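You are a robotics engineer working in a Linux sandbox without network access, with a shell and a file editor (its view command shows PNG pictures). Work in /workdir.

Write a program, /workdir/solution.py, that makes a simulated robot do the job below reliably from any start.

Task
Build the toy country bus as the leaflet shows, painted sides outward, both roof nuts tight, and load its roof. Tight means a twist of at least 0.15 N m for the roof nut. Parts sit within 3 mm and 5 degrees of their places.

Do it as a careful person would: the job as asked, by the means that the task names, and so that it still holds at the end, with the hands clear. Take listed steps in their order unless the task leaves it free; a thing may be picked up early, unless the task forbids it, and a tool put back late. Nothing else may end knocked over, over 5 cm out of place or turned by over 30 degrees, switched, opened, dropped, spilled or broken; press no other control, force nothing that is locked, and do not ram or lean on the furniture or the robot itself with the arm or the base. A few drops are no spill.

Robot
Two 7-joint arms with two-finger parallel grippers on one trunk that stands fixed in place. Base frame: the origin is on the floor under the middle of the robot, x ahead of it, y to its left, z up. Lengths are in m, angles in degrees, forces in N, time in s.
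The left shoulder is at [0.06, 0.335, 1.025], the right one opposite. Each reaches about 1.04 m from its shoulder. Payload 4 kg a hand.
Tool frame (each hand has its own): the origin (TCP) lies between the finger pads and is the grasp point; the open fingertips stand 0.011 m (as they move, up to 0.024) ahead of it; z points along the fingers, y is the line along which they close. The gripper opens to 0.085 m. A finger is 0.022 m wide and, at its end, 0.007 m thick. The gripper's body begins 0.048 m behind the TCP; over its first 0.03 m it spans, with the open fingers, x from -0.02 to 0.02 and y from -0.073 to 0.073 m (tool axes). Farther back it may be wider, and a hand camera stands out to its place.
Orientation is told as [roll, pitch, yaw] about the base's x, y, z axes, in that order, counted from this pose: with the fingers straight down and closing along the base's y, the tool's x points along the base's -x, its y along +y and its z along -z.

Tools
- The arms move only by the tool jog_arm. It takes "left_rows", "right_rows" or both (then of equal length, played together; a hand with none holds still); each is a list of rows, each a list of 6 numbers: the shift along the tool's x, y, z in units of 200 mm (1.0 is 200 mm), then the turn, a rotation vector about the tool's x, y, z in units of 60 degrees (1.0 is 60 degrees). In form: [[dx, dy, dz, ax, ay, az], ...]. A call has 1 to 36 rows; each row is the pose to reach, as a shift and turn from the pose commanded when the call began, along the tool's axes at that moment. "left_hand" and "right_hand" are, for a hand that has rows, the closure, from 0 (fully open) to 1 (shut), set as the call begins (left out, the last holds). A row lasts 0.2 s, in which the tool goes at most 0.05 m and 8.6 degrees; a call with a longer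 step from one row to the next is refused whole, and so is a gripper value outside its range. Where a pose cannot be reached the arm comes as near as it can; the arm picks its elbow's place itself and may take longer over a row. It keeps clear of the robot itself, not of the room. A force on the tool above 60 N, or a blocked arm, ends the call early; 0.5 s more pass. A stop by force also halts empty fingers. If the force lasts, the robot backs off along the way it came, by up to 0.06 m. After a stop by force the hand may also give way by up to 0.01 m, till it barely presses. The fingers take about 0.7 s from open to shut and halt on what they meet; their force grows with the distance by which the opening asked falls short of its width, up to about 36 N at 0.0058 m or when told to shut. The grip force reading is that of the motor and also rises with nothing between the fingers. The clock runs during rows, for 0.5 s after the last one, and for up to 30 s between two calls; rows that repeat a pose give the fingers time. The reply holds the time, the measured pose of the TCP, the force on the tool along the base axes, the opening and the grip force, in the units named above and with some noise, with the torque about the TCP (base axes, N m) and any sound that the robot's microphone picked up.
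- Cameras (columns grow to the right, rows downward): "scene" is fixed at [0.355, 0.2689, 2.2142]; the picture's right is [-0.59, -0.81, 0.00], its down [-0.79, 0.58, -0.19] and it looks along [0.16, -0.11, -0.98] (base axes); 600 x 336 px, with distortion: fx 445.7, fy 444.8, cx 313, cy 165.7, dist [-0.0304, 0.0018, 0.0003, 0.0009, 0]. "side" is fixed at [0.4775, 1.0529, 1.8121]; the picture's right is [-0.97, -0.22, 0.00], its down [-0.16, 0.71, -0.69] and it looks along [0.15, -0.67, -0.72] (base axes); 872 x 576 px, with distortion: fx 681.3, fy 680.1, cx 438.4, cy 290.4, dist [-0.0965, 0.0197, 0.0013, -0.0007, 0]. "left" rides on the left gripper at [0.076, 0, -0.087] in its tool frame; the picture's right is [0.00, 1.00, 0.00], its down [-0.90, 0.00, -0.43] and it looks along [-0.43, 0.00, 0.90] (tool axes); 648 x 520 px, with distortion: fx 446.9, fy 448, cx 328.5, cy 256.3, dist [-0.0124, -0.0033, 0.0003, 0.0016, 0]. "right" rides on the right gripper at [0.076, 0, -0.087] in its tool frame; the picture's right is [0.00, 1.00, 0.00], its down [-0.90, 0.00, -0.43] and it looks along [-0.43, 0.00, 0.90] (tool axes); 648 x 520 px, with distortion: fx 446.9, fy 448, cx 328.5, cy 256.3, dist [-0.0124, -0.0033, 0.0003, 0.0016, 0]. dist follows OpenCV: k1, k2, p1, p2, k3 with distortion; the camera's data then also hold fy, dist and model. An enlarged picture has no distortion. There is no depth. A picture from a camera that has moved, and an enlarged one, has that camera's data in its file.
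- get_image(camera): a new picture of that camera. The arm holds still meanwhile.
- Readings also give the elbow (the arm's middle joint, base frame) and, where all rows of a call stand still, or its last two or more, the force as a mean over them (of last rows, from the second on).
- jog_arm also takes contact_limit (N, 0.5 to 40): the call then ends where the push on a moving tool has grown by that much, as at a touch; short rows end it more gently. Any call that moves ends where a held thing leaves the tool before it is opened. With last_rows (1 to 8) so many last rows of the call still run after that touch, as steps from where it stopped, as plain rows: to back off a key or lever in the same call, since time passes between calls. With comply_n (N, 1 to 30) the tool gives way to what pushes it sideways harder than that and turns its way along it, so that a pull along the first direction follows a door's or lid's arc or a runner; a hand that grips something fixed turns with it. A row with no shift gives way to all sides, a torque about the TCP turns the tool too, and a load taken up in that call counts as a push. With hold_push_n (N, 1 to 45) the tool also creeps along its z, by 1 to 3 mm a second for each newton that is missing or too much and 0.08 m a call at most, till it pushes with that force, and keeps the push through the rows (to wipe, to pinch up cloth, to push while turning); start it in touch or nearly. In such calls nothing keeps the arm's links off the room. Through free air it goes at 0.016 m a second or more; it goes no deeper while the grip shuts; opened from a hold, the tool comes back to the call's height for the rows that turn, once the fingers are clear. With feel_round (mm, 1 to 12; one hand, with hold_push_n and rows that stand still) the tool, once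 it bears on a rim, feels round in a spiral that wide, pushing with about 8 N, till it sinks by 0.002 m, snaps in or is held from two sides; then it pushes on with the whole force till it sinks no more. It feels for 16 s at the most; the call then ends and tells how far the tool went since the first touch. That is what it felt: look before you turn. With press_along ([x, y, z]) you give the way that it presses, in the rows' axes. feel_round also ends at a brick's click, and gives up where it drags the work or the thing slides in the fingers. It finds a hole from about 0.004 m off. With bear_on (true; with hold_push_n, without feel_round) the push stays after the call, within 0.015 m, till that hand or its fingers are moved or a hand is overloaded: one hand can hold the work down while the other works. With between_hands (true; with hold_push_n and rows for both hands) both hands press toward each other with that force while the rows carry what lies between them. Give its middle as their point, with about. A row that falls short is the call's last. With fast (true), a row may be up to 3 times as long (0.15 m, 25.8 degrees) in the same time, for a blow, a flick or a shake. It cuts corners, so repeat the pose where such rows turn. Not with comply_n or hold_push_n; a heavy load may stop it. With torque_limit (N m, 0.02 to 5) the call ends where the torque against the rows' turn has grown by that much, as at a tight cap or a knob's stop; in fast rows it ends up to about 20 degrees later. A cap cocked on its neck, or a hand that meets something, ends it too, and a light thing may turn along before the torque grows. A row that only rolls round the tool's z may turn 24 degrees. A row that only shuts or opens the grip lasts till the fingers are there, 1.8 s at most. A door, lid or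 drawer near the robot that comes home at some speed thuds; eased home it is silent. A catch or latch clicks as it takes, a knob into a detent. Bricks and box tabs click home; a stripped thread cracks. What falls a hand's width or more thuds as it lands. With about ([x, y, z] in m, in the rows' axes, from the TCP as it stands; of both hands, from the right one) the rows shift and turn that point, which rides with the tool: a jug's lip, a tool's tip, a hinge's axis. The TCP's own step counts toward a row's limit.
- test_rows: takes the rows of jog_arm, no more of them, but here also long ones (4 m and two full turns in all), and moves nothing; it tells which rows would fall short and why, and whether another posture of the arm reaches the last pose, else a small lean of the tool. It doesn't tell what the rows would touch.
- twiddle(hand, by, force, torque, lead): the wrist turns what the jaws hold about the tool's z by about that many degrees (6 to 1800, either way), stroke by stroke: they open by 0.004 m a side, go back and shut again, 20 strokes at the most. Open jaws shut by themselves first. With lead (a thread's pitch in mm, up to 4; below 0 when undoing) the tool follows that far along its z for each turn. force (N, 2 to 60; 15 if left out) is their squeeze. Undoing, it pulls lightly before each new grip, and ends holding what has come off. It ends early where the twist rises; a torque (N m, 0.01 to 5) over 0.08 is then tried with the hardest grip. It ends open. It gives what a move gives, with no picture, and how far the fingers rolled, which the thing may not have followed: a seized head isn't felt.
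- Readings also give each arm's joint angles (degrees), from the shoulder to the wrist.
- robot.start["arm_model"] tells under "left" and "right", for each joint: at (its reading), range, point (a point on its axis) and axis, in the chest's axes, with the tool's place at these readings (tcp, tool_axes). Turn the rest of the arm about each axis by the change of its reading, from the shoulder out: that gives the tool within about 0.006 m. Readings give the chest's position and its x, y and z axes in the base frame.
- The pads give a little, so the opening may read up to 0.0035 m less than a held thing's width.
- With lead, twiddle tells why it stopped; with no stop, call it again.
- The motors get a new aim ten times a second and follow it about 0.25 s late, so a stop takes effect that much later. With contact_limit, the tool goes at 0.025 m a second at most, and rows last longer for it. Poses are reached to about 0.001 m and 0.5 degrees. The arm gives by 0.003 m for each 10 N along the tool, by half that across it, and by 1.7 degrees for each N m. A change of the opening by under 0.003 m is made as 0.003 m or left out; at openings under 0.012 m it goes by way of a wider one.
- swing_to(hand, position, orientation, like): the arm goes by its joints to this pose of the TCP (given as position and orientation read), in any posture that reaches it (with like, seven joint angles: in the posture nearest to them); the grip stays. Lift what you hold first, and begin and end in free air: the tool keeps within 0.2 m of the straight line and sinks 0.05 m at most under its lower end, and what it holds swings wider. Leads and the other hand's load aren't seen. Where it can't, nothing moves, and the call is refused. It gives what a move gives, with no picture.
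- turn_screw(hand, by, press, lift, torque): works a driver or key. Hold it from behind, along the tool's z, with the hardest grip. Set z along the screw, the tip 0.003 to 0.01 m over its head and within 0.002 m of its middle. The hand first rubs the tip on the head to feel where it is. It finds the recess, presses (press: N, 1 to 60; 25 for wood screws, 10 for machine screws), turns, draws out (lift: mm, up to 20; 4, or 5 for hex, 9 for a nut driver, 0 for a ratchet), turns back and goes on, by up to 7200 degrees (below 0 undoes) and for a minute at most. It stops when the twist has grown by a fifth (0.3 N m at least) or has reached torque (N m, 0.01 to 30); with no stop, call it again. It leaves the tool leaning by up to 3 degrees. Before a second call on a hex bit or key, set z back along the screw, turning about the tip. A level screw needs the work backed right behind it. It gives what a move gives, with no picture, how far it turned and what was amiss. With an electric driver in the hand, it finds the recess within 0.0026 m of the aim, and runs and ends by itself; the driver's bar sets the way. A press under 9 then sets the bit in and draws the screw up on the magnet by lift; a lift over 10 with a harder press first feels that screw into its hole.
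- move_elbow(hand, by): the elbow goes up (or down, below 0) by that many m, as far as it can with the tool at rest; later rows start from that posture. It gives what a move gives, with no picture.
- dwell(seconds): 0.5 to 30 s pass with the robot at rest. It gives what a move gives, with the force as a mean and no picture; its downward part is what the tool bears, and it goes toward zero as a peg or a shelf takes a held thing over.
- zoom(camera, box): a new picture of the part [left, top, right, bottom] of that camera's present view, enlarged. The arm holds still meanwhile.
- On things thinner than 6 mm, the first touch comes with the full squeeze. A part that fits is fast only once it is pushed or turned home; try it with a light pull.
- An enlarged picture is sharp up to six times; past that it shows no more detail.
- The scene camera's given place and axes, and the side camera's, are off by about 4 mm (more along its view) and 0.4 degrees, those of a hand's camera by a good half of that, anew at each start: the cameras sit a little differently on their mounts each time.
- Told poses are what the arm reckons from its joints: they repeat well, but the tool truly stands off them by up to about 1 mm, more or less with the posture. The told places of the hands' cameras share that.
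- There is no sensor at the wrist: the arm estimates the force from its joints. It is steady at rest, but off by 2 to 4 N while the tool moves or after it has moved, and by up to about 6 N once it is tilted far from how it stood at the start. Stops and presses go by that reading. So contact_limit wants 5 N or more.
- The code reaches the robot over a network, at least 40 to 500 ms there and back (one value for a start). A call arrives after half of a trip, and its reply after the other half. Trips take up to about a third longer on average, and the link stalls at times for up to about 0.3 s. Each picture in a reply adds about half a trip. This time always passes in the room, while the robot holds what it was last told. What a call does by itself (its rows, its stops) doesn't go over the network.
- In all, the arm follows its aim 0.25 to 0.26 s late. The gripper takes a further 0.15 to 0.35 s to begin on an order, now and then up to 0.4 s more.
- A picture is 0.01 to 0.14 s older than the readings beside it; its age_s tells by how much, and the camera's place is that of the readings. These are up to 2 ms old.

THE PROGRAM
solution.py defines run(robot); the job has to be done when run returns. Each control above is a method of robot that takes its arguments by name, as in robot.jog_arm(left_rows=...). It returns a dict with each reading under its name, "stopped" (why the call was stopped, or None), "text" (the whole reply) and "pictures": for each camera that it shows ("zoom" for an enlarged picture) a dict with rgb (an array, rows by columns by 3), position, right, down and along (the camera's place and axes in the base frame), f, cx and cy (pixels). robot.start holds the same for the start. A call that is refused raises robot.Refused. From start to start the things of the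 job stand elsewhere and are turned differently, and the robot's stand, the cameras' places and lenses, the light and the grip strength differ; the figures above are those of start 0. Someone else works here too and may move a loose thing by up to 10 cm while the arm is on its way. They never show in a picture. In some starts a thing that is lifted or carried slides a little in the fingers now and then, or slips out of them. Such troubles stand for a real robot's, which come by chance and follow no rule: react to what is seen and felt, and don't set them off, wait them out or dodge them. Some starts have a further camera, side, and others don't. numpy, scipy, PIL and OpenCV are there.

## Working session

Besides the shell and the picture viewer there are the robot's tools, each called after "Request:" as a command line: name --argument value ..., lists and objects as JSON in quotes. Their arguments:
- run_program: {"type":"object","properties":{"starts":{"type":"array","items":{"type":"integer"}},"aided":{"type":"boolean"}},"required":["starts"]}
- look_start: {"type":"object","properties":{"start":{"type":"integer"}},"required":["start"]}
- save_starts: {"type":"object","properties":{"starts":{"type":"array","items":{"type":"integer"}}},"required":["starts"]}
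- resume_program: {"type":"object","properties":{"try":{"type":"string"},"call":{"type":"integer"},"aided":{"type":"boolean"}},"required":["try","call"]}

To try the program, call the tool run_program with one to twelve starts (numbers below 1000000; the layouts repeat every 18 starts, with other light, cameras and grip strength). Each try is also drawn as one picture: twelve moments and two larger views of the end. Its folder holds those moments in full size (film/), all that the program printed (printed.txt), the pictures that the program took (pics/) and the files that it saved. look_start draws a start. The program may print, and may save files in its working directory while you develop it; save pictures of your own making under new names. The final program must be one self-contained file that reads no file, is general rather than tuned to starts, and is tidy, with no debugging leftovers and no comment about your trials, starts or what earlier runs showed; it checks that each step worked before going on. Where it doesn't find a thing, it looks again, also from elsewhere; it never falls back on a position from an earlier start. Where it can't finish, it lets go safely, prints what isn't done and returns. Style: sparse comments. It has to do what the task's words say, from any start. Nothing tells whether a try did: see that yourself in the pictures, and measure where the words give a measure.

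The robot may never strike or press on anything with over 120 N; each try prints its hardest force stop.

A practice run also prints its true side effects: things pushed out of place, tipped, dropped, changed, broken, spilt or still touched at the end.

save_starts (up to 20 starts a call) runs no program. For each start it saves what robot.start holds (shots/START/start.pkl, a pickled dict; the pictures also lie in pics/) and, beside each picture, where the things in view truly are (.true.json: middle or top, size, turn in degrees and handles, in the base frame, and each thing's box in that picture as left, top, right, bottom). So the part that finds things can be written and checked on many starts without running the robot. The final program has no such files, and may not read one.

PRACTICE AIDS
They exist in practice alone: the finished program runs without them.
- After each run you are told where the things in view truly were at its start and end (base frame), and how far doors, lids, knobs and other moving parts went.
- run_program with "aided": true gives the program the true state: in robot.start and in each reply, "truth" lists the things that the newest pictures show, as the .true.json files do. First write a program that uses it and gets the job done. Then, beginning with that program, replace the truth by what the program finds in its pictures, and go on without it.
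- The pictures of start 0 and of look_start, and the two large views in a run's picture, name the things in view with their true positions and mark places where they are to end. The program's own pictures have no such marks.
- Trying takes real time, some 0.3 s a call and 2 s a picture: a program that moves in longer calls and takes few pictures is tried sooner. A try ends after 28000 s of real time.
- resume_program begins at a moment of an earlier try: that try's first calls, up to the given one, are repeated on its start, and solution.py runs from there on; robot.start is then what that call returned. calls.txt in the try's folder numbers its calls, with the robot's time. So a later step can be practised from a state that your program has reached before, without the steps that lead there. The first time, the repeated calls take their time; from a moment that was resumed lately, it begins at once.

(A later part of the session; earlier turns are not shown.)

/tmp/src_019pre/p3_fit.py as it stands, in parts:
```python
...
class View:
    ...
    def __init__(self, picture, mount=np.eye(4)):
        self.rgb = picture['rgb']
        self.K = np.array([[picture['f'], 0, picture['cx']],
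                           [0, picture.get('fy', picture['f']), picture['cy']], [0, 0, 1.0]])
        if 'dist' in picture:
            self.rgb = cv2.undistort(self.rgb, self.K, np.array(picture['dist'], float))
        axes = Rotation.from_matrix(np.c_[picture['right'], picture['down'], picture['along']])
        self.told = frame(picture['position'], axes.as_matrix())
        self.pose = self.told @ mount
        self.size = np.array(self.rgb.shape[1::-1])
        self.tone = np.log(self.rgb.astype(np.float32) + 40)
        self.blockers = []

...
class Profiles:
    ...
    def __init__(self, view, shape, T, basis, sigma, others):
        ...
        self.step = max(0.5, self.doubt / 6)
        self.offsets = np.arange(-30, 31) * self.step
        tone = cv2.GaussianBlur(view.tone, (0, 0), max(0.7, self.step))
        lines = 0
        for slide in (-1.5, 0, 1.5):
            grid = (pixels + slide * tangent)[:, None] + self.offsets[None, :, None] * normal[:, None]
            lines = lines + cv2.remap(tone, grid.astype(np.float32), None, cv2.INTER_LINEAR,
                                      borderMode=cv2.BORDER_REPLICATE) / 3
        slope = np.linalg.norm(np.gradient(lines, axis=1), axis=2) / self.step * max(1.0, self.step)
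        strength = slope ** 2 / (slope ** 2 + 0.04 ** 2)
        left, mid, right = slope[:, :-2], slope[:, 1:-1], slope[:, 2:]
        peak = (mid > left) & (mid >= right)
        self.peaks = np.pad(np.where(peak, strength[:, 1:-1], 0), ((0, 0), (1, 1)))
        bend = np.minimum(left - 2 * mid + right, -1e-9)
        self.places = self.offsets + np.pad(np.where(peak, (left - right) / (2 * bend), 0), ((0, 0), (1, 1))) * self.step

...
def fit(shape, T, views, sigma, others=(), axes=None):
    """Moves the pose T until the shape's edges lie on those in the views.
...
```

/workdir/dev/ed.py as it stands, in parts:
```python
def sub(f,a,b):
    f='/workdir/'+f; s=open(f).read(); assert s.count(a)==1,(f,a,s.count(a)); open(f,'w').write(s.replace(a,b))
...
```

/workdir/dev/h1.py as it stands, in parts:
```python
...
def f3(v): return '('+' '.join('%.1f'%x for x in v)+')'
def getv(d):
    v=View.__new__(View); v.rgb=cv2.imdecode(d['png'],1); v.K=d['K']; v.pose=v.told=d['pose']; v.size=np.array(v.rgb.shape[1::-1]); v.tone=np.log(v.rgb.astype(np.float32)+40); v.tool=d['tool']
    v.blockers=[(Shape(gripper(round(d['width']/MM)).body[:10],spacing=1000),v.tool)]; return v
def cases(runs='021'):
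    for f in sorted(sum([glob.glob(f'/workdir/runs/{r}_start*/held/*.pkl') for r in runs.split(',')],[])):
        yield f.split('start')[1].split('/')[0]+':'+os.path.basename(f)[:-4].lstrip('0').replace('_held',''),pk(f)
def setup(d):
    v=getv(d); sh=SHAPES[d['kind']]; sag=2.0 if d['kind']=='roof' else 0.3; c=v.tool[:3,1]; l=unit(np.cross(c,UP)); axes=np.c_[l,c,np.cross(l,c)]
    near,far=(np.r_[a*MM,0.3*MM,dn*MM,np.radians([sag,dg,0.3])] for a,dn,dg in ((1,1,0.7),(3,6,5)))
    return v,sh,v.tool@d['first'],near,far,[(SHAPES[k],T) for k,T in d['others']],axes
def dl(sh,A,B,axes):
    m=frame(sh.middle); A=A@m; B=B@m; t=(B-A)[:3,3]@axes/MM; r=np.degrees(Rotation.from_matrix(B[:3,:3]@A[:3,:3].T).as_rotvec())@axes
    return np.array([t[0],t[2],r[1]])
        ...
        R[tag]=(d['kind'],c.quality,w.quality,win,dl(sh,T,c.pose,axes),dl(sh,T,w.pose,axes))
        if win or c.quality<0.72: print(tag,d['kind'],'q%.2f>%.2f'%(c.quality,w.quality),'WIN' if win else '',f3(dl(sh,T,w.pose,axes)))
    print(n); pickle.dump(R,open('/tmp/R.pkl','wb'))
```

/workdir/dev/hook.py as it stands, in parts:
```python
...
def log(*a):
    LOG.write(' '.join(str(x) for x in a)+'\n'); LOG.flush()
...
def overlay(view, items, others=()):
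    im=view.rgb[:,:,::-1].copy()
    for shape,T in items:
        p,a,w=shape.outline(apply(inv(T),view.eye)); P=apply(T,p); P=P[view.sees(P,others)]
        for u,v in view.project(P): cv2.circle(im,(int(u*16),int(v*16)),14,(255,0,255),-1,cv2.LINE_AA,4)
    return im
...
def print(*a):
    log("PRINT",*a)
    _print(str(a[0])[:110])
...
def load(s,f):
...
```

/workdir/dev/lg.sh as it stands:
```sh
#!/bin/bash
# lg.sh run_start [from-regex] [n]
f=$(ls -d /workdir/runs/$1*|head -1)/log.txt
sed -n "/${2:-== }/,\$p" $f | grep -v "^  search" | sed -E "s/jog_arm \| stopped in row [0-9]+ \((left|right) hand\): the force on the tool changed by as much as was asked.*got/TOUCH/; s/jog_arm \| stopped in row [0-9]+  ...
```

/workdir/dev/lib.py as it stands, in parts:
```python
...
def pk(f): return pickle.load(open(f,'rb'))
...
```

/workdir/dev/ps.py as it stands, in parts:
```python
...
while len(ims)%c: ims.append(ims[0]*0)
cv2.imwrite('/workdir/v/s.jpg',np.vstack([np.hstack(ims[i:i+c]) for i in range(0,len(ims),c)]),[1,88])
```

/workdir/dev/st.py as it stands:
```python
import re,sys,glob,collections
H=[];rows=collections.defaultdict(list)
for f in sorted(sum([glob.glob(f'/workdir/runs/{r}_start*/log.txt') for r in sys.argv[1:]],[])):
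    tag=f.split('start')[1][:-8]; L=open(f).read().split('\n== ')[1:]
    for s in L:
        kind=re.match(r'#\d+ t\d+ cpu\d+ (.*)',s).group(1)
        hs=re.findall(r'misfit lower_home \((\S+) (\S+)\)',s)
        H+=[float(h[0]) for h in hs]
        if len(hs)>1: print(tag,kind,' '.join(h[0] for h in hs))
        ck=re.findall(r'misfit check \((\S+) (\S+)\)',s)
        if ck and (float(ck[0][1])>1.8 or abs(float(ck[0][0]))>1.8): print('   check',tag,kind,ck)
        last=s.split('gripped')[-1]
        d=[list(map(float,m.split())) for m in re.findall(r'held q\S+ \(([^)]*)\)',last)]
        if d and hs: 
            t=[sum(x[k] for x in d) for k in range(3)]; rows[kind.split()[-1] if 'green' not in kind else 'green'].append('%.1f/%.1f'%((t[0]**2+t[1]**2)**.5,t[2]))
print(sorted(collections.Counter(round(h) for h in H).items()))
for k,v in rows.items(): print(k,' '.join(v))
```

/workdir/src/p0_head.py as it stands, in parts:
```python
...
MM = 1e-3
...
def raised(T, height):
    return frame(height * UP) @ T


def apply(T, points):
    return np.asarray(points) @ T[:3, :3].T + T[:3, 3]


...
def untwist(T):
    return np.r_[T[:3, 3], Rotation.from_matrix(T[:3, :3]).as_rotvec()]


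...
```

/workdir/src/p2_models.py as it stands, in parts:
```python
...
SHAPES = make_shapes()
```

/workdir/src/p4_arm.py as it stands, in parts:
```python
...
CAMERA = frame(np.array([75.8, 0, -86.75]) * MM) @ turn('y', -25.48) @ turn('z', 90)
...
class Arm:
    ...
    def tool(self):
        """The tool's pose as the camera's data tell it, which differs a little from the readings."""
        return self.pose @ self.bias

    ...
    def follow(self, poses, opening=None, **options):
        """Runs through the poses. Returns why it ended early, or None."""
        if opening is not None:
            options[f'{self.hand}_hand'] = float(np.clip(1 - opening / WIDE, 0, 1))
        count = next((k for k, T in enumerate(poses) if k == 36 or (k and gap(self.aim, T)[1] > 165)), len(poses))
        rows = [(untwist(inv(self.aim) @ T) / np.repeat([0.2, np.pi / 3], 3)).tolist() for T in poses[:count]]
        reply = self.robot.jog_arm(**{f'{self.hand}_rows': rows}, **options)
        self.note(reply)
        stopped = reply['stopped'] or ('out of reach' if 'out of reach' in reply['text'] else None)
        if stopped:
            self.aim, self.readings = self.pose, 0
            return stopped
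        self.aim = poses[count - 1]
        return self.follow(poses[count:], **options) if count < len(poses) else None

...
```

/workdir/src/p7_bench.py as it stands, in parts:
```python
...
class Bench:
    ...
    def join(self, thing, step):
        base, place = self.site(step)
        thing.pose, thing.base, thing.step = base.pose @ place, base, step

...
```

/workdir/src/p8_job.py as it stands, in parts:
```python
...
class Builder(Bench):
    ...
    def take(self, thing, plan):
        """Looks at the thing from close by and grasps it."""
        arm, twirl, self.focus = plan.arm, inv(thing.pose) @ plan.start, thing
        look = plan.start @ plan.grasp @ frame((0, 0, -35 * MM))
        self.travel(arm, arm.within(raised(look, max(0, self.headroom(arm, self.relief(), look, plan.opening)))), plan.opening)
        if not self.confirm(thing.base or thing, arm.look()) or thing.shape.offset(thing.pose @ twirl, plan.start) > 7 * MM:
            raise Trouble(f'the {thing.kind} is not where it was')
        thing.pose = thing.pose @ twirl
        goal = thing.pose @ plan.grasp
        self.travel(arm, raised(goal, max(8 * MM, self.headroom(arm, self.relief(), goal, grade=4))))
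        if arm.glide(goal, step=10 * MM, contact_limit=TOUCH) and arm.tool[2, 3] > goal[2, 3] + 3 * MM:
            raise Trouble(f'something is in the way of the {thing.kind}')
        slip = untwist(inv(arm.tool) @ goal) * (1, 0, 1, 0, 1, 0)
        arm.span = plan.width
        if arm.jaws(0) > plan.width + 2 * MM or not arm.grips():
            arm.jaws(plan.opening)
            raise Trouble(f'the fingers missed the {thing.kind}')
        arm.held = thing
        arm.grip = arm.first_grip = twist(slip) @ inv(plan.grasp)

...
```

```bash
cd /workdir; python3 - <<'E'
import re,glob,collections
rows=collections.defaultdict(list)
for f in sorted(glob.glob('runs/02[01]_start*/log.txt')):
    for k,q,a,b in re.findall(r'fit (\w+)(?: seat)? q(\S+) .*\n\s+misfit check \((\S+) (\S+)\)',open(f).read()):
        rows[k].append((float(q),float(a),float(b)))
for k,v in rows.items(): print(k,'q',' '.join('%.2f'%x[0] for x in sorted(v)[:5]),'| z',min(x[1] for x in v),max(x[1] for x in v),'| xy',*sorted(x[2] for x in v)[-3:])
E
python3 dev/st.py 021 | head -30; W=150 dev/lg.sh 021_start139 "== .* nut" 200 | grep -E "twiddle|PRINT|^==|take|refound|check" | awk '/ladder/{exit} {print}' | sed -E 's/\[\[.*//; s/twiddle . fingers//; s/stopped: //' | cut -c1-130
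```

```text
bonnet q 0.87 0.88 0.90 0.91 0.96 | z 0.1 1.0 | xy 0.6 0.9 1.2
grille q 0.82 0.83 0.83 0.83 0.84 | z -0.5 -0.1 | xy 0.6 0.6 0.7
tailboard q 0.93 0.94 0.95 0.95 0.95 | z -0.4 -0.0 | xy 0.6 0.7 0.8
windscreen q 0.88 0.92 0.93 0.93 0.94 | z 0.1 0.4 | xy 0.5 0.6 0.6
green q 0.88 0.92 0.92 0.93 0.93 | z -0.7 0.5 | xy 0.7 0.7 0.7
orange q 0.92 0.94 0.96 0.96 0.96 | z -0.3 0.2 | xy 0.5 0.6 1.2
purple q 0.94 0.94 0.94 0.95 0.96 | z -0.4 0.1 | xy 0.7 1.0 1.0
teal q 0.71 0.77 0.77 0.82 0.90 | z -6.5 0.9 | xy 1.8 2.5 6.1
board q 0.96 0.97 0.97 0.97 0.97 | z 0.1 0.5 | xy 0.7 0.7 0.7
roof q 0.87 0.90 0.90 0.91 0.91 | z 0.5 1.5 | xy 1.1 1.2 1.9
nut q 0.76 0.88 0.89 0.89 0.91 | z -0.7 0.8 | xy 1.4 1.4 1.5
ladder q 0.90 0.90 0.91 0.93 0.93 | z -0.3 0.2 | xy 1.4 1.4 1.5
crest q 0.95 0.96 0.97 0.98 0.98 | z -0.3 0.1 | xy 0.6 0.6 0.8
wheel q 0.92 0.94 0.94 0.95 0.95 | z -0.2 0.3 | xy 0.5 0.5 0.6
churn q 0.81 0.82 0.83 0.84 0.85 | z -0.1 0.7 | xy 0.4 0.6 0.7
suitcase q 0.93 0.93 0.95 0.95 0.96 | z -0.4 0.1 | xy 0.5 0.5 0.8
oranges q 0.79 0.79 0.80 0.81 0.81 | z -0.3 0.2 | xy 0.5 0.5 0.5
sack q 0.81 0.83 0.83 0.86 0.86 | z -0.1 0.2 | xy 0.3 0.4 0.4
126 ladder 14.2 7.4 7.7 5.2 7.3 8.3 7.2 3.6
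126 oranges 7.0 1.6
127 orange seat 7.8 0.8
   check 127 roof [('0.5', '1.9')]
127 ladder 6.8 1.0
130 grille 7.3 1.5
130 ladder 5.5 6.8 6.9 1.1
130 crest 7.5 7.6 9.0 0.3
130 suitcase 7.0 1.7
133 green seat 7.2 7.0 8.3 0.9
133 crest 7.6 0.8
136 teal seat 10.8 0.2
   check 136 teal seat [('-1.2', '2.5')]
136 ladder 8.2 7.6 8.7 1.0
136 sack 7.6 1.0
139 orange seat 6.6 1.4
139 ladder 7.7 7.4 7.0 5.8 7.0 6.9 7.0 5.3 7.3 7.0
[(0, 13), (1, 57), (2, 24), (4, 2), (5, 2), (6, 2), (7, 19), (8, 11), (9, 2), (11, 1), (14, 1)]
bonnet 0.1/-1.5 0.5/0.6 2.4/-2.6 0.0/1.0 4.2/-1.5 0.4/-3.3
grille 0.1/-1.3 1.1/-2.7 0.4/-5.9 0.6/-0.8 0.6/-0.4 1.1/-2.2
tailboard 1.0/-12.7 0.6/-1.5 1.5/-3.3 0.0/-1.9 1.7/-1.6 1.0/-1.1
windscreen 0.1/2.1 0.5/-0.4 1.1/-1.0 1.6/1.0 0.8/-1.4 3.2/0.9
green 0.5/-1.3 3.2/-0.3 0.8/-1.6 2.9/-8.2 1.3/0.4 1.5/-1.8
seat 0.3/-0.4 1.9/0.6 0.7/-3.1 0.4/-1.0 0.2/-0.5 1.0/-4.5 0.8/-0.9 0.8/-0.6 2.1/-3.6 1.2/-0.3 2.2/-0.6 1.4/0.3 0.9/0.2 4.2/0.2 9.9/-38.1 4.2/0.4 0.8/0.9 1.2/-4.9
roof 0.7/-0.2 0.4/-1.7 1.5/1.6 0.8/0.5 0.9/-2.1 1.7/-2.1
ladder 2.7/-136.9 1.3/-4.0 0.9/-4.8 0.7/-1.8 4.3/-2.0 8.9/-15.4 1.3/-3.9
crest 0.6/-3.5 0.4/-2.0 6.6/-5.2 1.1/-1.1 1.3/0.0 3.6/0.5
wheel 0.9/-0.9 0.6/2.3 1.3/0.5 3.1/0.1 0.8/-2.8 1.1/-3.1
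churn 1.3/1.9 1.2/2.3 1.8/1.9 2.4/2.8 0.2/0.6 0.1/0.5
suitcase 2.5/-1.2 0.1/-2.1 1.3/-3.8 1.4/-1.5 1.3/-2.8 2.7/-0.6
== #409 t640 cpu138 nut
 #409 t640 take nut m1.7 right w25 o37 at (0.0 0.0 26.5) yaw 86>120 lean (-0.0 -0.0) ease 48 6 from (729.6 -403.9) to (620.7 57.3)
 #427  rolled: 780.0 / strokes: 5 
 #430  rolled: 910.0 / strokes: 6 
 #433  rolled: 490.0 / strokes: 5 / the twist at the wrist rose to the torque asked for 
 #436  rolled: 1.0 / strokes: 2 / the twist at the wrist rose to the torque asked for 
 misfit check (0.1 0.6)
== #439 t870 cpu140 nut
 #439 t870 take nut m1.2 right w25 o37 at (0.0 0.0 27.5) yaw 182>271 lean (0.1 -5.0) ease 23 106 from (785.2 -311.0) to (567.4 -38
 #456 t895 take nut m2.3 right w25 o37 at (0.0 0.0 26.5) yaw 90>121 lean (-0.0 -0.0) ease 155 91 from (568.0 -389.0) to (622.0 -14
 #475  rolled: 830.0 / strokes: 6 
 #480  rolled: 1030.0 / strokes: 6 
 #483  rolled: 324.0 / strokes: 4 / the twist at the wrist rose to the torque asked for 
PRINT Trouble: the nut did not come down tight.
== #484 t1100 cpu146 review nut
 refound (621.4 -148.4 894.1) (-0.01 -0.01 1.00) 69
== #503 t1154 cpu169 nut
 #503 t1154 take nut m2.3 right w25 o37 at (0.0 0.0 26.5) yaw 271>271 lean (-0.1 0.2) ease 91 91 from (622.3 -148.6) to (622.3 -14
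 #512  rolled: 38.0 / strokes: 2 / the twist at the wrist rose to the torque asked for 
 #515  rolled: 2.0 / strokes: 2 / the twist at the wrist rose to the torque asked for 
 misfit check (-0.0 0.9)
```

```bash
cd /workdir; for f in runs/02[01]_start*/log.txt; do echo "${f:14:3} $(awk '/^== .* ladder/{p=1} /^== .* crest/{p=0} p' $f | grep -E "take ladder|fit ladder q|gripped" | sed -E 's/.*take ladder .* at (\([^)]*\)) yaw (\S+) lean (\([^)]*\)).*/T\1\2\3/; s/.*fit ladder q[0-9.]+ / /; s/.*gripped ([0-9.]+) .*/g\1/' | tr -d '\n' | cut -c1-330)"; done; python3 - <<'E'
import json
for t in json.load(open('/workdir/shots/0/pics/000_scene.true.json'))['things']:
    if 'ladder' in t['name'] or 'teal' in t['name']: print({k:v for k,v in t.items() if k!='box'})
E
cd dev; cat > h2.py <<'E'
from h1 import *
want=sys.argv[2].split(','); ims=[]
for tag,d in cases(sys.argv[1]):
    if tag in want:
        v,sh,T,near,far,oth,axes=setup(d); im=overlay(v,[(sh,T)],2.0,30,oth); im=cv2.resize(im,(520,520),interpolation=cv2.INTER_AREA); cv2.putText(im,tag,(5,20),0,0.6,(0,255,255),2); ims.append(im)
while len(ims)%3: ims.append(ims[0]*0)
cv2.imwrite('/workdir/v/s.jpg',np.vstack([np.hstack(ims[i:i+3]) for i in range(0,len(ims),3)]),[1,90])
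E
python3 - <<'E'
import pickle
R=pickle.load(open('/tmp/R.pkl','rb'))
for k,v in R.items():
    if v[0]=='ladder' and 'ref' in k: print(k,round(v[1],2),v[4].round(1),v[5].round(1))
print([k for k,v in R.items() if v[0]=='ladder' and k[:3]=='139'][:8])
E
```

```text
104 T(5.0 0.0 97.5)72>92(4.7 -1.6) (0.1 0.2 -0.3)(0.0 0.0 0.0)g38.1 (-0.3 0.5 -0.1)(0.5 -0.0 0.1)
113 T(7.5 0.0 95.5)118>92(8.8 4.6) (-0.2 0.0 -0.4)(0.0 -0.0 0.1)g38.1 (-0.5 0.3 -0.2)(0.3 -0.1 -0.0)
117 T(5.0 0.0 97.5)111>91(4.6 1.8) (0.1 0.4 -0.6)(0.0 0.0 0.3)g38.1 (-0.3 0.6 -0.2)(0.7 0.0 0.1)
119 T(7.5 0.0 95.5)105>92(9.7 2.6) (0.4 0.5 -0.2)(-0.0 0.0 0.0)g37.9 (-0.2 0.9 -0.1)(0.6 -0.1 0.0)
120 T(5.0 0.0 97.5)96>91(5.0 0.5) (1.0 0.9 -0.3)(0.0 -0.0 0.1)g38.0 (-1.4 -2.6 -0.7)(0.0 -0.0 -0.3)T(5.0 0.0 97.5)270>90(-5.0 0.0) (-0.1 -0.9 -0.3)(-0.0 -0.0 0.1)g38.0 (-0.1 0.4 -0.5)(1.0 0.1 0.0)
124 T(5.0 0.0 97.5)123>91(4.2 2.7) (-0.2 0.8 -0.3)(0.0 0.0 0.0)g38.1 (-0.7 0.5 -0.0)(0.6 0.0 0.1)
126 T(5.0 0.0 97.5)94>91(5.0 0.4) (-0.2 -0.2 -0.4)(0.0 0.0 0.0)g38.1 (-0.2 0.7 0.0)(0.4 0.2 0.0)
127 T(7.5 0.0 95.5)117>91(9.0 4.5) (0.2 0.1 -0.2)(-0.0 0.0 0.1)g38.1 (-0.0 0.5 -0.4)(0.8 0.0 0.0)
130 T(5.0 0.0 97.5)56>91(4.2 -2.8) (0.7 0.4 -0.3)(0.0 -0.0 -0.0)g38.0 (-0.7 0.3 -0.4)(0.7 -0.1 0.0)
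133 T(7.5 0.0 95.5)76>91(9.7 -2.5) (1.2 1.2 -0.0)(-0.0 -0.0 -0.1)g38.0 (-0.5 0.4 -0.3)(0.9 0.0 -0.0)
136 T(7.5 0.0 95.5)63>90(8.9 -4.6) (-0.3 -0.6 -0.5)(0.0 -0.0 0.2)g38.1 (-0.4 0.6 0.1)(0.1 -0.2 -0.0)
139 T(7.5 0.0 95.5)68>91(9.2 -3.8) (0.2 1.6 -0.2)(0.0 0.0 -0.2)g38.1 (1.1 -1.4 -0.8)(0.0 0.0 -0.1)T(5.0 0.0 97.5)269>90(-5.0 0.1) (-0.1 -0.7 -0.4)(-0.0 -0.0 0.1)g38.1 (-0.3 0.7 -0.1)(0.7 0.0 -0.0)
{'name': 'teal bus seat', 'centre': [0.581, -0.297, 0.765], 'size': [0.026, 0.074, 0.05], 'yaw': -73.0, 'tilt': 0, 'foot_top_z': [0.74, 0.79]}
{'name': 'bus ladder', 'centre': [0.569, -0.371, 0.792], 'size': [0.022, 0.04, 0.104], 'yaw': -86.0, 'tilt': 0, 'foot_top_z': [0.74, 0.844]}
126:469_ref 0.88 [-0.1 -0.6  0. ] [ 0.5 -1.3 -1.3]
127:491_ref 0.91 [ 0.6 -0.6 -1. ] [ 0.7 -0.7 -1.5]
130:521_ref 0.86 [ 0.1 -0.3 -0.2] [ 0.1 -0.1 -1. ]
133:467_ref 0.76 [ 0.4 -0.5 -0.1] [ 1.1 -1.2 -1.5]
136:450_ref 0.89 [ 0.7 -0.3 -0.8] [ 0.7 -0.3 -1.2]
139:527_ref 0.8 [ 0.6 -0.4 -0.6] [ 0.8 -0.3 -1.1]
139:633_ref 0.84 [ 0.5 -0.5 -0.6] [ 0.8 -0.7 -0.9]
['139:527_ref', '139:531', '139:534', '139:537', '139:539', '139:541', '139:543', '139:546']
```

```bash
cd /workdir/dev; cat > h3.py <<'E'
from h1 import *
want=sys.argv[2].split(','); ims=[]
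for tag,d in cases(sys.argv[1]):
    if tag in want:
        v,sh,T,near,far,oth,axes=setup(d); k=3.0
        a=overlay(v,[(sh,T)],k,25,oth); ims.append(cv2.resize(a,(760,760),interpolation=cv2.INTER_AREA))
cv2.imwrite('/workdir/v/s.jpg',np.hstack(ims),[1,92])
E
python3 h3.py 021 127:491_ref,136:450_ref
```

```text
(no output)
```

View /workdir/v/s.jpg

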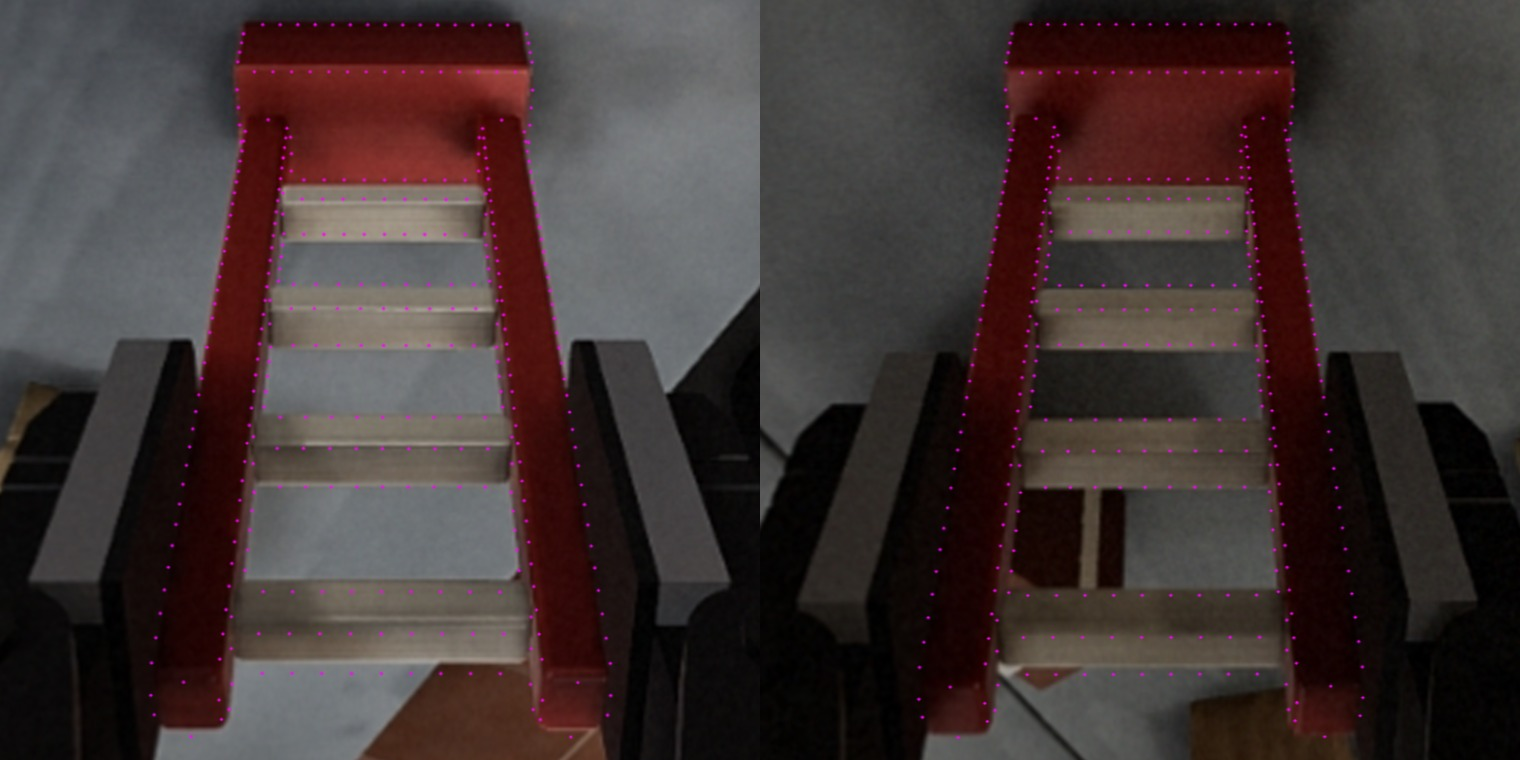

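```bash
cd /workdir/dev; export OMP_NUM_THREADS=1 OPENBLAS_NUM_THREADS=1; cat > h4.py <<'E'
import pickle,collections,numpy as np
R=pickle.load(open('/tmp/R.pkl','rb')); G=collections.defaultdict(list)
for k,v in R.items():
    if not v[3]: G[v[0].split()[-1],'ref' in k].append(np.r_[v[1],v[4],v[5]])
f=lambda a:' '.join('%5.2f'%x for x in a)
for (k,r),v in sorted(G.items()):
    v=np.array(v); print('%-10s %s n%3d'%(k,'ref ' if r else 'held',len(v)),'q%.2f'%v[:,0].mean(),'| near',f(np.median(v[:,1:4],0)),'sd',f(v[:,1:4].std(0)),'| wide',f(np.median(v[:,4:],0)))
E
python3 h4.py; python3 h3.py 021 139:271_ref,133:$(ls ../runs/021_start133/held | grep ref | sed -n 8p | sed 's/^0*//; s/.pkl//')
```

```text
board      held n 37 q0.97 | near  0.00  0.05  0.05 sd  0.19  0.36  0.11 | wide -0.00  0.27 -0.02
board      ref  n 24 q0.98 | near  0.00  0.11  0.04 sd  0.03  0.48  0.11 | wide -0.00  0.38 -0.02
bonnet     held n 18 q0.93 | near  0.01 -0.51  0.14 sd  0.59  0.52  0.21 | wide -0.01 -0.63  0.15
bonnet     ref  n  6 q0.93 | near  0.01 -0.47  0.02 sd  0.57  0.50  0.21 | wide -0.02 -0.58 -0.00
churn      held n 19 q0.80 | near -0.38  0.59  0.02 sd  0.33  0.45  0.22 | wide -0.76  1.73 -0.40
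churn      ref  n  7 q0.84 | near -0.34  0.40 -0.09 sd  0.50  0.24  0.20 | wide -0.73  0.92 -0.33
crest      held n 27 q0.93 | near  0.44 -0.46  0.08 sd  0.40  0.38  0.08 | wide  1.22 -2.09 -0.26
crest      ref  n  6 q0.93 | near  0.30 -0.38  0.07 sd  0.34  0.28  0.10 | wide  0.72 -0.78 -0.33
grille     held n 20 q0.84 | near -0.01 -0.73  0.18 sd  0.32  0.41  0.23 | wide  0.39 -0.95  1.02
grille     ref  n  6 q0.84 | near  0.07 -0.61  0.05 sd  0.40  0.44  0.17 | wide  0.43 -0.90  0.46
ladder     held n 72 q0.85 | near  0.19 -0.58 -0.08 sd  0.53  0.34  0.37 | wide  0.82 -1.29 -0.66
ladder     ref  n  7 q0.85 | near  0.50 -0.50 -0.59 sd  0.28  0.11  0.38 | wide  0.74 -0.67 -1.24
nut        held n 31 q0.96 | near -0.18 -0.03 -0.09 sd  0.35  0.44  0.07 | wide -0.04 -0.13 -0.71
nut        ref  n 20 q0.94 | near -0.13  0.20 -0.13 sd  0.29  0.48  0.08 | wide -0.17  0.37 -0.82
oranges    held n 21 q0.81 | near -0.07 -0.54  0.02 sd  0.35  0.30  0.24 | wide  0.14 -0.95  0.10
oranges    ref  n  7 q0.80 | near  0.01 -0.59  0.07 sd  0.22  0.26  0.13 | wide  0.18 -1.14  0.32
roof       held n 18 q0.92 | near -0.03 -0.33  0.04 sd  0.30  0.46  0.13 | wide -0.01 -0.44  0.05
roof       ref  n  6 q0.91 | near  0.01  0.15  0.01 sd  0.34  0.33  0.10 | wide  0.02  0.16 -0.01
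sack       held n 26 q0.85 | near  0.36 -0.26 -0.10 sd  0.27  0.49  0.15 | wide  0.75 -0.77 -0.23
sack       ref  n 12 q0.84 | near  0.29 -0.22 -0.09 sd  0.27  0.56  0.12 | wide  0.30 -0.27 -0.11
seat       held n 84 q0.93 | near  0.32 -0.19 -0.05 sd  0.50  0.51  0.46 | wide  0.50 -0.97  0.42
seat       ref  n 24 q0.93 | near  0.34 -0.15 -0.04 sd  0.60  0.56  0.33 | wide  0.45 -0.18  0.33
suitcase   held n 20 q0.93 | near  0.43 -0.59 -0.02 sd  0.32  0.26  0.12 | wide  0.87 -1.05 -0.05
suitcase   ref  n  7 q0.91 | near  0.38 -0.66 -0.10 sd  0.32  0.21  0.11 | wide  0.86 -1.39  0.45
tailboard  held n 16 q0.93 | near  0.02 -0.56  0.06 sd  0.34  0.25  0.11 | wide  0.03 -2.59  0.97
tailboard  ref  n  6 q0.94 | near  0.06 -0.61  0.03 sd  0.29  0.19  0.08 | wide -0.12 -2.41  0.99
wheel      held n 18 q0.93 | near -0.20 -0.15  0.00 sd  0.51  0.63  0.08 | wide -0.27 -0.24  0.09
wheel      ref  n  6 q0.92 | near -0.21  0.12 -0.01 sd  0.44  0.62  0.07 | wide -0.30  0.15  0.03
windscreen held n 21 q0.89 | near -0.07  0.06 -0.04 sd  0.79  0.40  0.32 | wide -0.13  0.06 -0.05
windscreen ref  n  6 q0.92 | near  0.03  0.02 -0.05 sd  0.44  0.52  0.18 | wide  0.37 -0.34 -0.07
```

View /workdir/v/s.jpg

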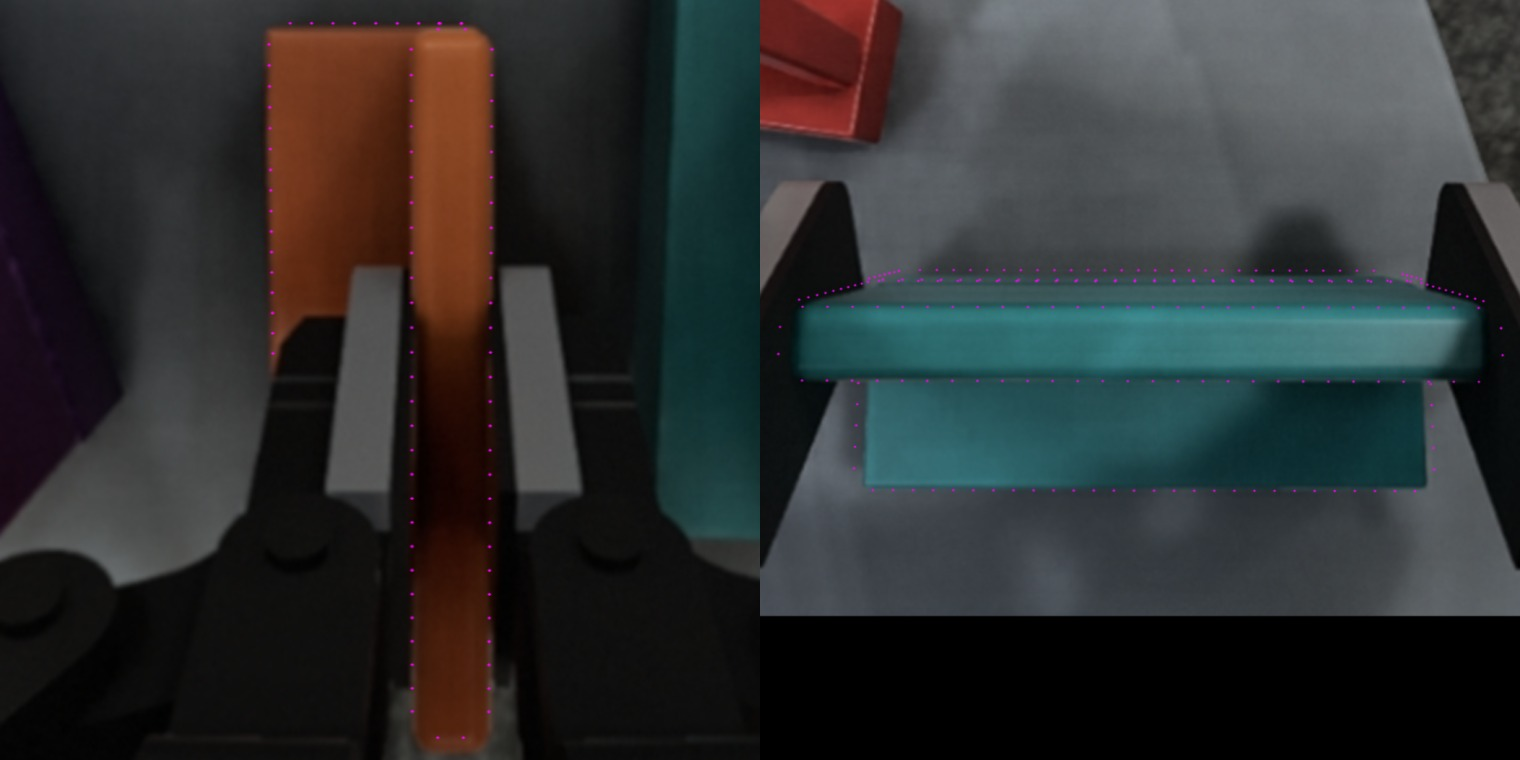

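```bash
cd /workdir/dev; export OMP_NUM_THREADS=1 OPENBLAS_NUM_THREADS=1; cat > h5.py <<'E'
from h1 import *
for tag,d in cases('021'):
    if 'ref' in tag and 'seat' in d['kind'] and d['span']>0.05:
        v,sh,T,near,far,oth,axes=setup(d); w=fit(sh,T,[v],far,oth,axes)
        print(tag,d['kind'],'z%.1f'%(T[2,3]/MM-740),'lean %.0f'%np.degrees(np.arccos(-v.tool[2,2])),'eye',f3(apply(inv(T),v.eye)/MM),f3(dl(sh,T,w.pose,axes)),'q%.2f'%w.quality,'f %.1f %.1f'%(v.K[0,0],v.K[1,1]), f3((inv(v.tool@CAMERA)@v.pose)[:3,3]/MM))
E
python3 h5.py; grep -A4 "take teal" ../runs/021_start139/log.txt | cut -c1-150
```

```text
126:184_ref green seat z0.7 lean 5 eye (81.9 1.1 130.3) (1.5 -2.1 0.7) q0.91 f 446.9 448.0 (-1.1 1.1 1.0)
126:248_ref teal seat z0.5 lean 30 eye (31.6 1.1 155.7) (-0.1 -2.2 -0.1) q0.92 f 446.9 448.0 (-1.1 1.1 1.0)
127:177_ref green seat z0.5 lean 0 eye (79.6 3.8 123.1) (2.4 -1.9 0.5) q0.95 f 446.9 448.0 (-3.8 -0.1 2.2)
127:265_ref teal seat z1.1 lean 25 eye (44.8 3.8 145.2) (-0.1 -2.1 -0.2) q0.92 f 446.9 448.0 (-3.8 -0.1 2.2)
130:186_ref green seat z-0.7 lean 0 eye (85.1 -1.3 128.9) (1.9 -4.7 3.6) q0.87 f 446.9 448.0 (1.3 -2.2 -5.6)
130:249_ref teal seat z1.6 lean 35 eye (21.5 -1.3 158.7) (-1.7 0.0 -1.8) q0.82 f 446.9 448.0 (1.3 -2.2 -5.6)
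133:186_ref green seat z-0.4 lean 5 eye (84.3 3.0 130.8) (0.5 -1.3 0.5) q0.95 f 446.9 448.0 (-3.0 -1.0 0.3)
133:265_ref teal seat z-1.4 lean 30 eye (32.9 3.0 156.6) (0.5 -0.1 0.5) q0.91 f 446.9 448.0 (-3.0 -1.0 0.3)
136:153_ref green seat z-1.1 lean 10 eye (73.0 -0.2 142.2) (0.5 -0.0 0.4) q0.92 f 446.9 448.0 (0.2 -0.6 -2.2)
136:217_ref teal seat z-0.9 lean 40 eye (9.7 -0.2 159.2) (0.7 0.7 0.2) q0.94 f 446.9 448.0 (0.2 -0.6 -2.2)
139:181_ref green seat z0.8 lean 10 eye (69.1 -1.9 140.7) (1.5 -2.8 1.2) q0.90 f 446.9 448.0 (1.9 -0.0 1.9)
139:271_ref teal seat z3.4 lean 35 eye (22.5 -1.9 150.5) (0.8 -4.5 -0.7) q0.94 f 446.9 448.0 (1.9 -0.0 1.9)
 #262 t425 take teal seat m0.6 left w74 o85 at (10.0 0.0 38.5) yaw 74>107 lean (-33.6 9.9) ease 4 46 from (579.7 -277.0) to (766.2 3.2)
   #266 fit teal seat q0.96 (-0.7 -0.6 -0.8)(-0.0 0.0 0.4)
   #270 gripped 73.8 (0.7 0.0 -0.2)(0.0 0.1 0.0)
   #275 fit teal seat held q0.89 (0.0 0.4 -1.5)(0.4 0.1 -0.0)
   #275 fit chassis q0.83 (0.2 0.8 -0.1)(0.0 0.0 -0.0)
```

```bash
cd /workdir/dev; export OMP_NUM_THREADS=1 OPENBLAS_NUM_THREADS=1; cp -r ../src /tmp/src_021; python3 - <<'E'
from ed import *
sub('src/p8_job.py',"""        slip = untwist(inv(arm.tool) @ goal) * (1, 0, 1, 0, 1, 0)
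        arm.span""","""        arm.span""")
sub('src/p8_job.py',"""        arm.held = thing
""","""        arm.held, slip = thing, untwist(inv(arm.tool) @ goal) * (1, 0, 1, 0, 1, 0)
""")
sub('src/p3_fit.py',"self.tone = np.log(self.rgb.astype(np.float32) + 40)","self.tone = self.rgb.astype(np.float32) + 40")
sub('src/p3_fit.py',"""        slope = np.linalg.norm(np.gradient(lines, axis=1), axis=2) / self.step * max(1.0, self.step)
        strength = slope ** 2 / (slope ** 2 + 0.04 ** 2)
""","""        rise = np.gradient(lines, axis=1) / min(self.step, 1.0)
        slope, contrast = np.linalg.norm(rise, axis=2), np.linalg.norm(rise / lines, axis=2)
        strength = contrast ** 2 / (contrast ** 2 + 0.04 ** 2)
""")
sub('dev/h1.py',"v.tone=np.log(v.rgb.astype(np.float32)+40)","v.tone=v.rgb.astype(np.float32)+40")
sub('dev/h1.py',"""        yield f.split('start')[1].split('/')[0]+':'+os.path.basename(f)[:-4].lstrip('0').replace('_held',''),pk(f)""","""        d=pk(f); tag=f.split('start')[1].split('/')[0]+':'+os.path.basename(f)[:-4].lstrip('0').replace('_held','')
        if 'ref' in f:
            T=d['tool']@d['first']; dz=0.74-apply(T,SHAPES[d['kind']].points)[:,2].min(); old=d['first']; new=inv(d['tool'])@raised(T,dz*(abs(dz)<0.005))
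        if np.allclose(d['first'],old): d['first']=new
        yield tag,d""")
sub('dev/h1.py',"if win or c.quality<0.72: print","if (win or c.quality<0.72) and len(sys.argv)>2: print")
E
python3 h1.py 021; python3 h4.py | grep ref; cp ../src/p3_fit.py /tmp/p3_new.py; cp /tmp/src_021/p3_fit.py ../src/; sed -i 's/v.tone=v.rgb.astype(np.float32)+40/v.tone=np.log(v.rgb.astype(np.float32)+40)/' h1.py; python3 h1.py 021; python3 h4.py | grep ref;  cp /tmp/p3_new.py ../src/p3_fit.py; sed -i 's/v.tone=np.log(v.rgb.astype(np.float32)+40)/v.tone=v.rgb.astype(np.float32)+40/' h1.py
```

```text
632
board      ref  n 24 q0.98 | near  0.00 -0.24 -0.02 sd  0.03  0.23  0.08 | wide -0.00 -0.66  0.12
bonnet     ref  n  6 q0.93 | near  0.04  0.89 -0.00 sd  0.56  0.97  0.20 | wide -0.04  0.98  0.01
churn      ref  n  7 q0.83 | near -0.29  0.41 -0.11 sd  0.58  0.19  0.17 | wide -0.82  1.24 -0.27
crest      ref  n  6 q0.93 | near  0.29 -0.37 -0.06 sd  0.31  0.10  0.15 | wide  1.01 -1.56  0.25
grille     ref  n  6 q0.85 | near -0.14 -0.74  0.08 sd  0.40  0.68  0.21 | wide  0.44 -1.24  0.70
ladder     ref  n  7 q0.85 | near  0.09 -0.45 -0.16 sd  0.30  0.13  0.38 | wide  0.62 -0.40 -1.25
nut        ref  n 20 q0.95 | near -0.00  0.41 -0.15 sd  0.30  0.31  0.08 | wide -0.18  0.92 -0.84
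oranges    ref  n  7 q0.79 | near -0.02 -0.35  0.13 sd  0.17  0.36  0.09 | wide  0.32 -1.12  0.82
roof       ref  n  6 q0.90 | near  0.02  0.38  0.09 sd  0.34  0.59  0.18 | wide -0.02  0.64  0.02
sack       ref  n 12 q0.84 | near  0.11 -0.33 -0.10 sd  0.42  0.39  0.22 | wide  0.28 -0.66 -0.11
seat       ref  n 25 q0.93 | near  0.29 -0.07 -0.01 sd  0.49  0.57  0.22 | wide  0.48 -1.05  0.17
suitcase   ref  n  7 q0.93 | near  0.30 -0.69 -0.02 sd  0.27  0.24  0.12 | wide  0.59 -1.40 -0.03
tailboard  ref  n  6 q0.92 | near  0.10 -0.76 -0.03 sd  0.28  0.31  0.11 | wide  0.06 -2.91  0.73
wheel      ref  n  6 q0.92 | near -0.28  0.06  0.01 sd  0.47  0.27  0.07 | wide -0.30  0.10  0.09
windscreen ref  n  6 q0.92 | near  0.10  0.19  0.07 sd  0.50  0.29  0.15 | wide  0.13 -0.51 -0.11
632
board      ref  n 24 q0.98 | near -0.00  0.15  0.02 sd  0.03  0.21  0.09 | wide -0.00  0.35 -0.02
bonnet     ref  n  6 q0.93 | near  0.08  0.79  0.01 sd  0.56  0.96  0.19 | wide -0.01  0.89 -0.00
churn      ref  n  7 q0.84 | near -0.33  0.44 -0.11 sd  0.59  0.15  0.16 | wide -0.71  1.33 -0.31
crest      ref  n  6 q0.93 | near  0.24 -0.34 -0.03 sd  0.32  0.13  0.13 | wide  0.99 -1.09 -0.33
grille     ref  n  6 q0.85 | near -0.15 -0.76  0.04 sd  0.40  0.69  0.19 | wide  0.43 -1.16  0.45
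ladder     ref  n  7 q0.85 | near  0.49 -0.46 -0.60 sd  0.25  0.15  0.32 | wide  0.72 -0.52 -1.10
nut        ref  n 20 q0.94 | near  0.00  0.44 -0.15 sd  0.29  0.31  0.08 | wide -0.13  0.89 -0.84
oranges    ref  n  7 q0.81 | near -0.02 -0.53  0.04 sd  0.13  0.32  0.15 | wide  0.09 -0.66  0.35
roof       ref  n  6 q0.91 | near  0.03  0.15  0.02 sd  0.32  0.42  0.12 | wide  0.02  0.20  0.09
sack       ref  n 12 q0.84 | near  0.13 -0.37 -0.09 sd  0.43  0.40  0.22 | wide  0.31 -0.77 -0.11
seat       ref  n 25 q0.92 | near  0.30 -0.15 -0.07 sd  0.48  0.54  0.24 | wide  0.51 -1.42  0.25
suitcase   ref  n  7 q0.91 | near  0.31 -0.76 -0.13 sd  0.26  0.24  0.12 | wide  0.88 -1.65  0.68
tailboard  ref  n  6 q0.94 | near  0.03 -0.58  0.02 sd  0.28  0.36  0.11 | wide -0.03 -2.46  0.59
wheel      ref  n  6 q0.92 | near -0.28  0.02 -0.00 sd  0.47  0.26  0.06 | wide -0.31  0.06  0.03
windscreen ref  n  6 q0.92 | near -0.08  0.19  0.06 sd  0.83  0.27  0.23 | wide  0.37  0.27 -0.07
```

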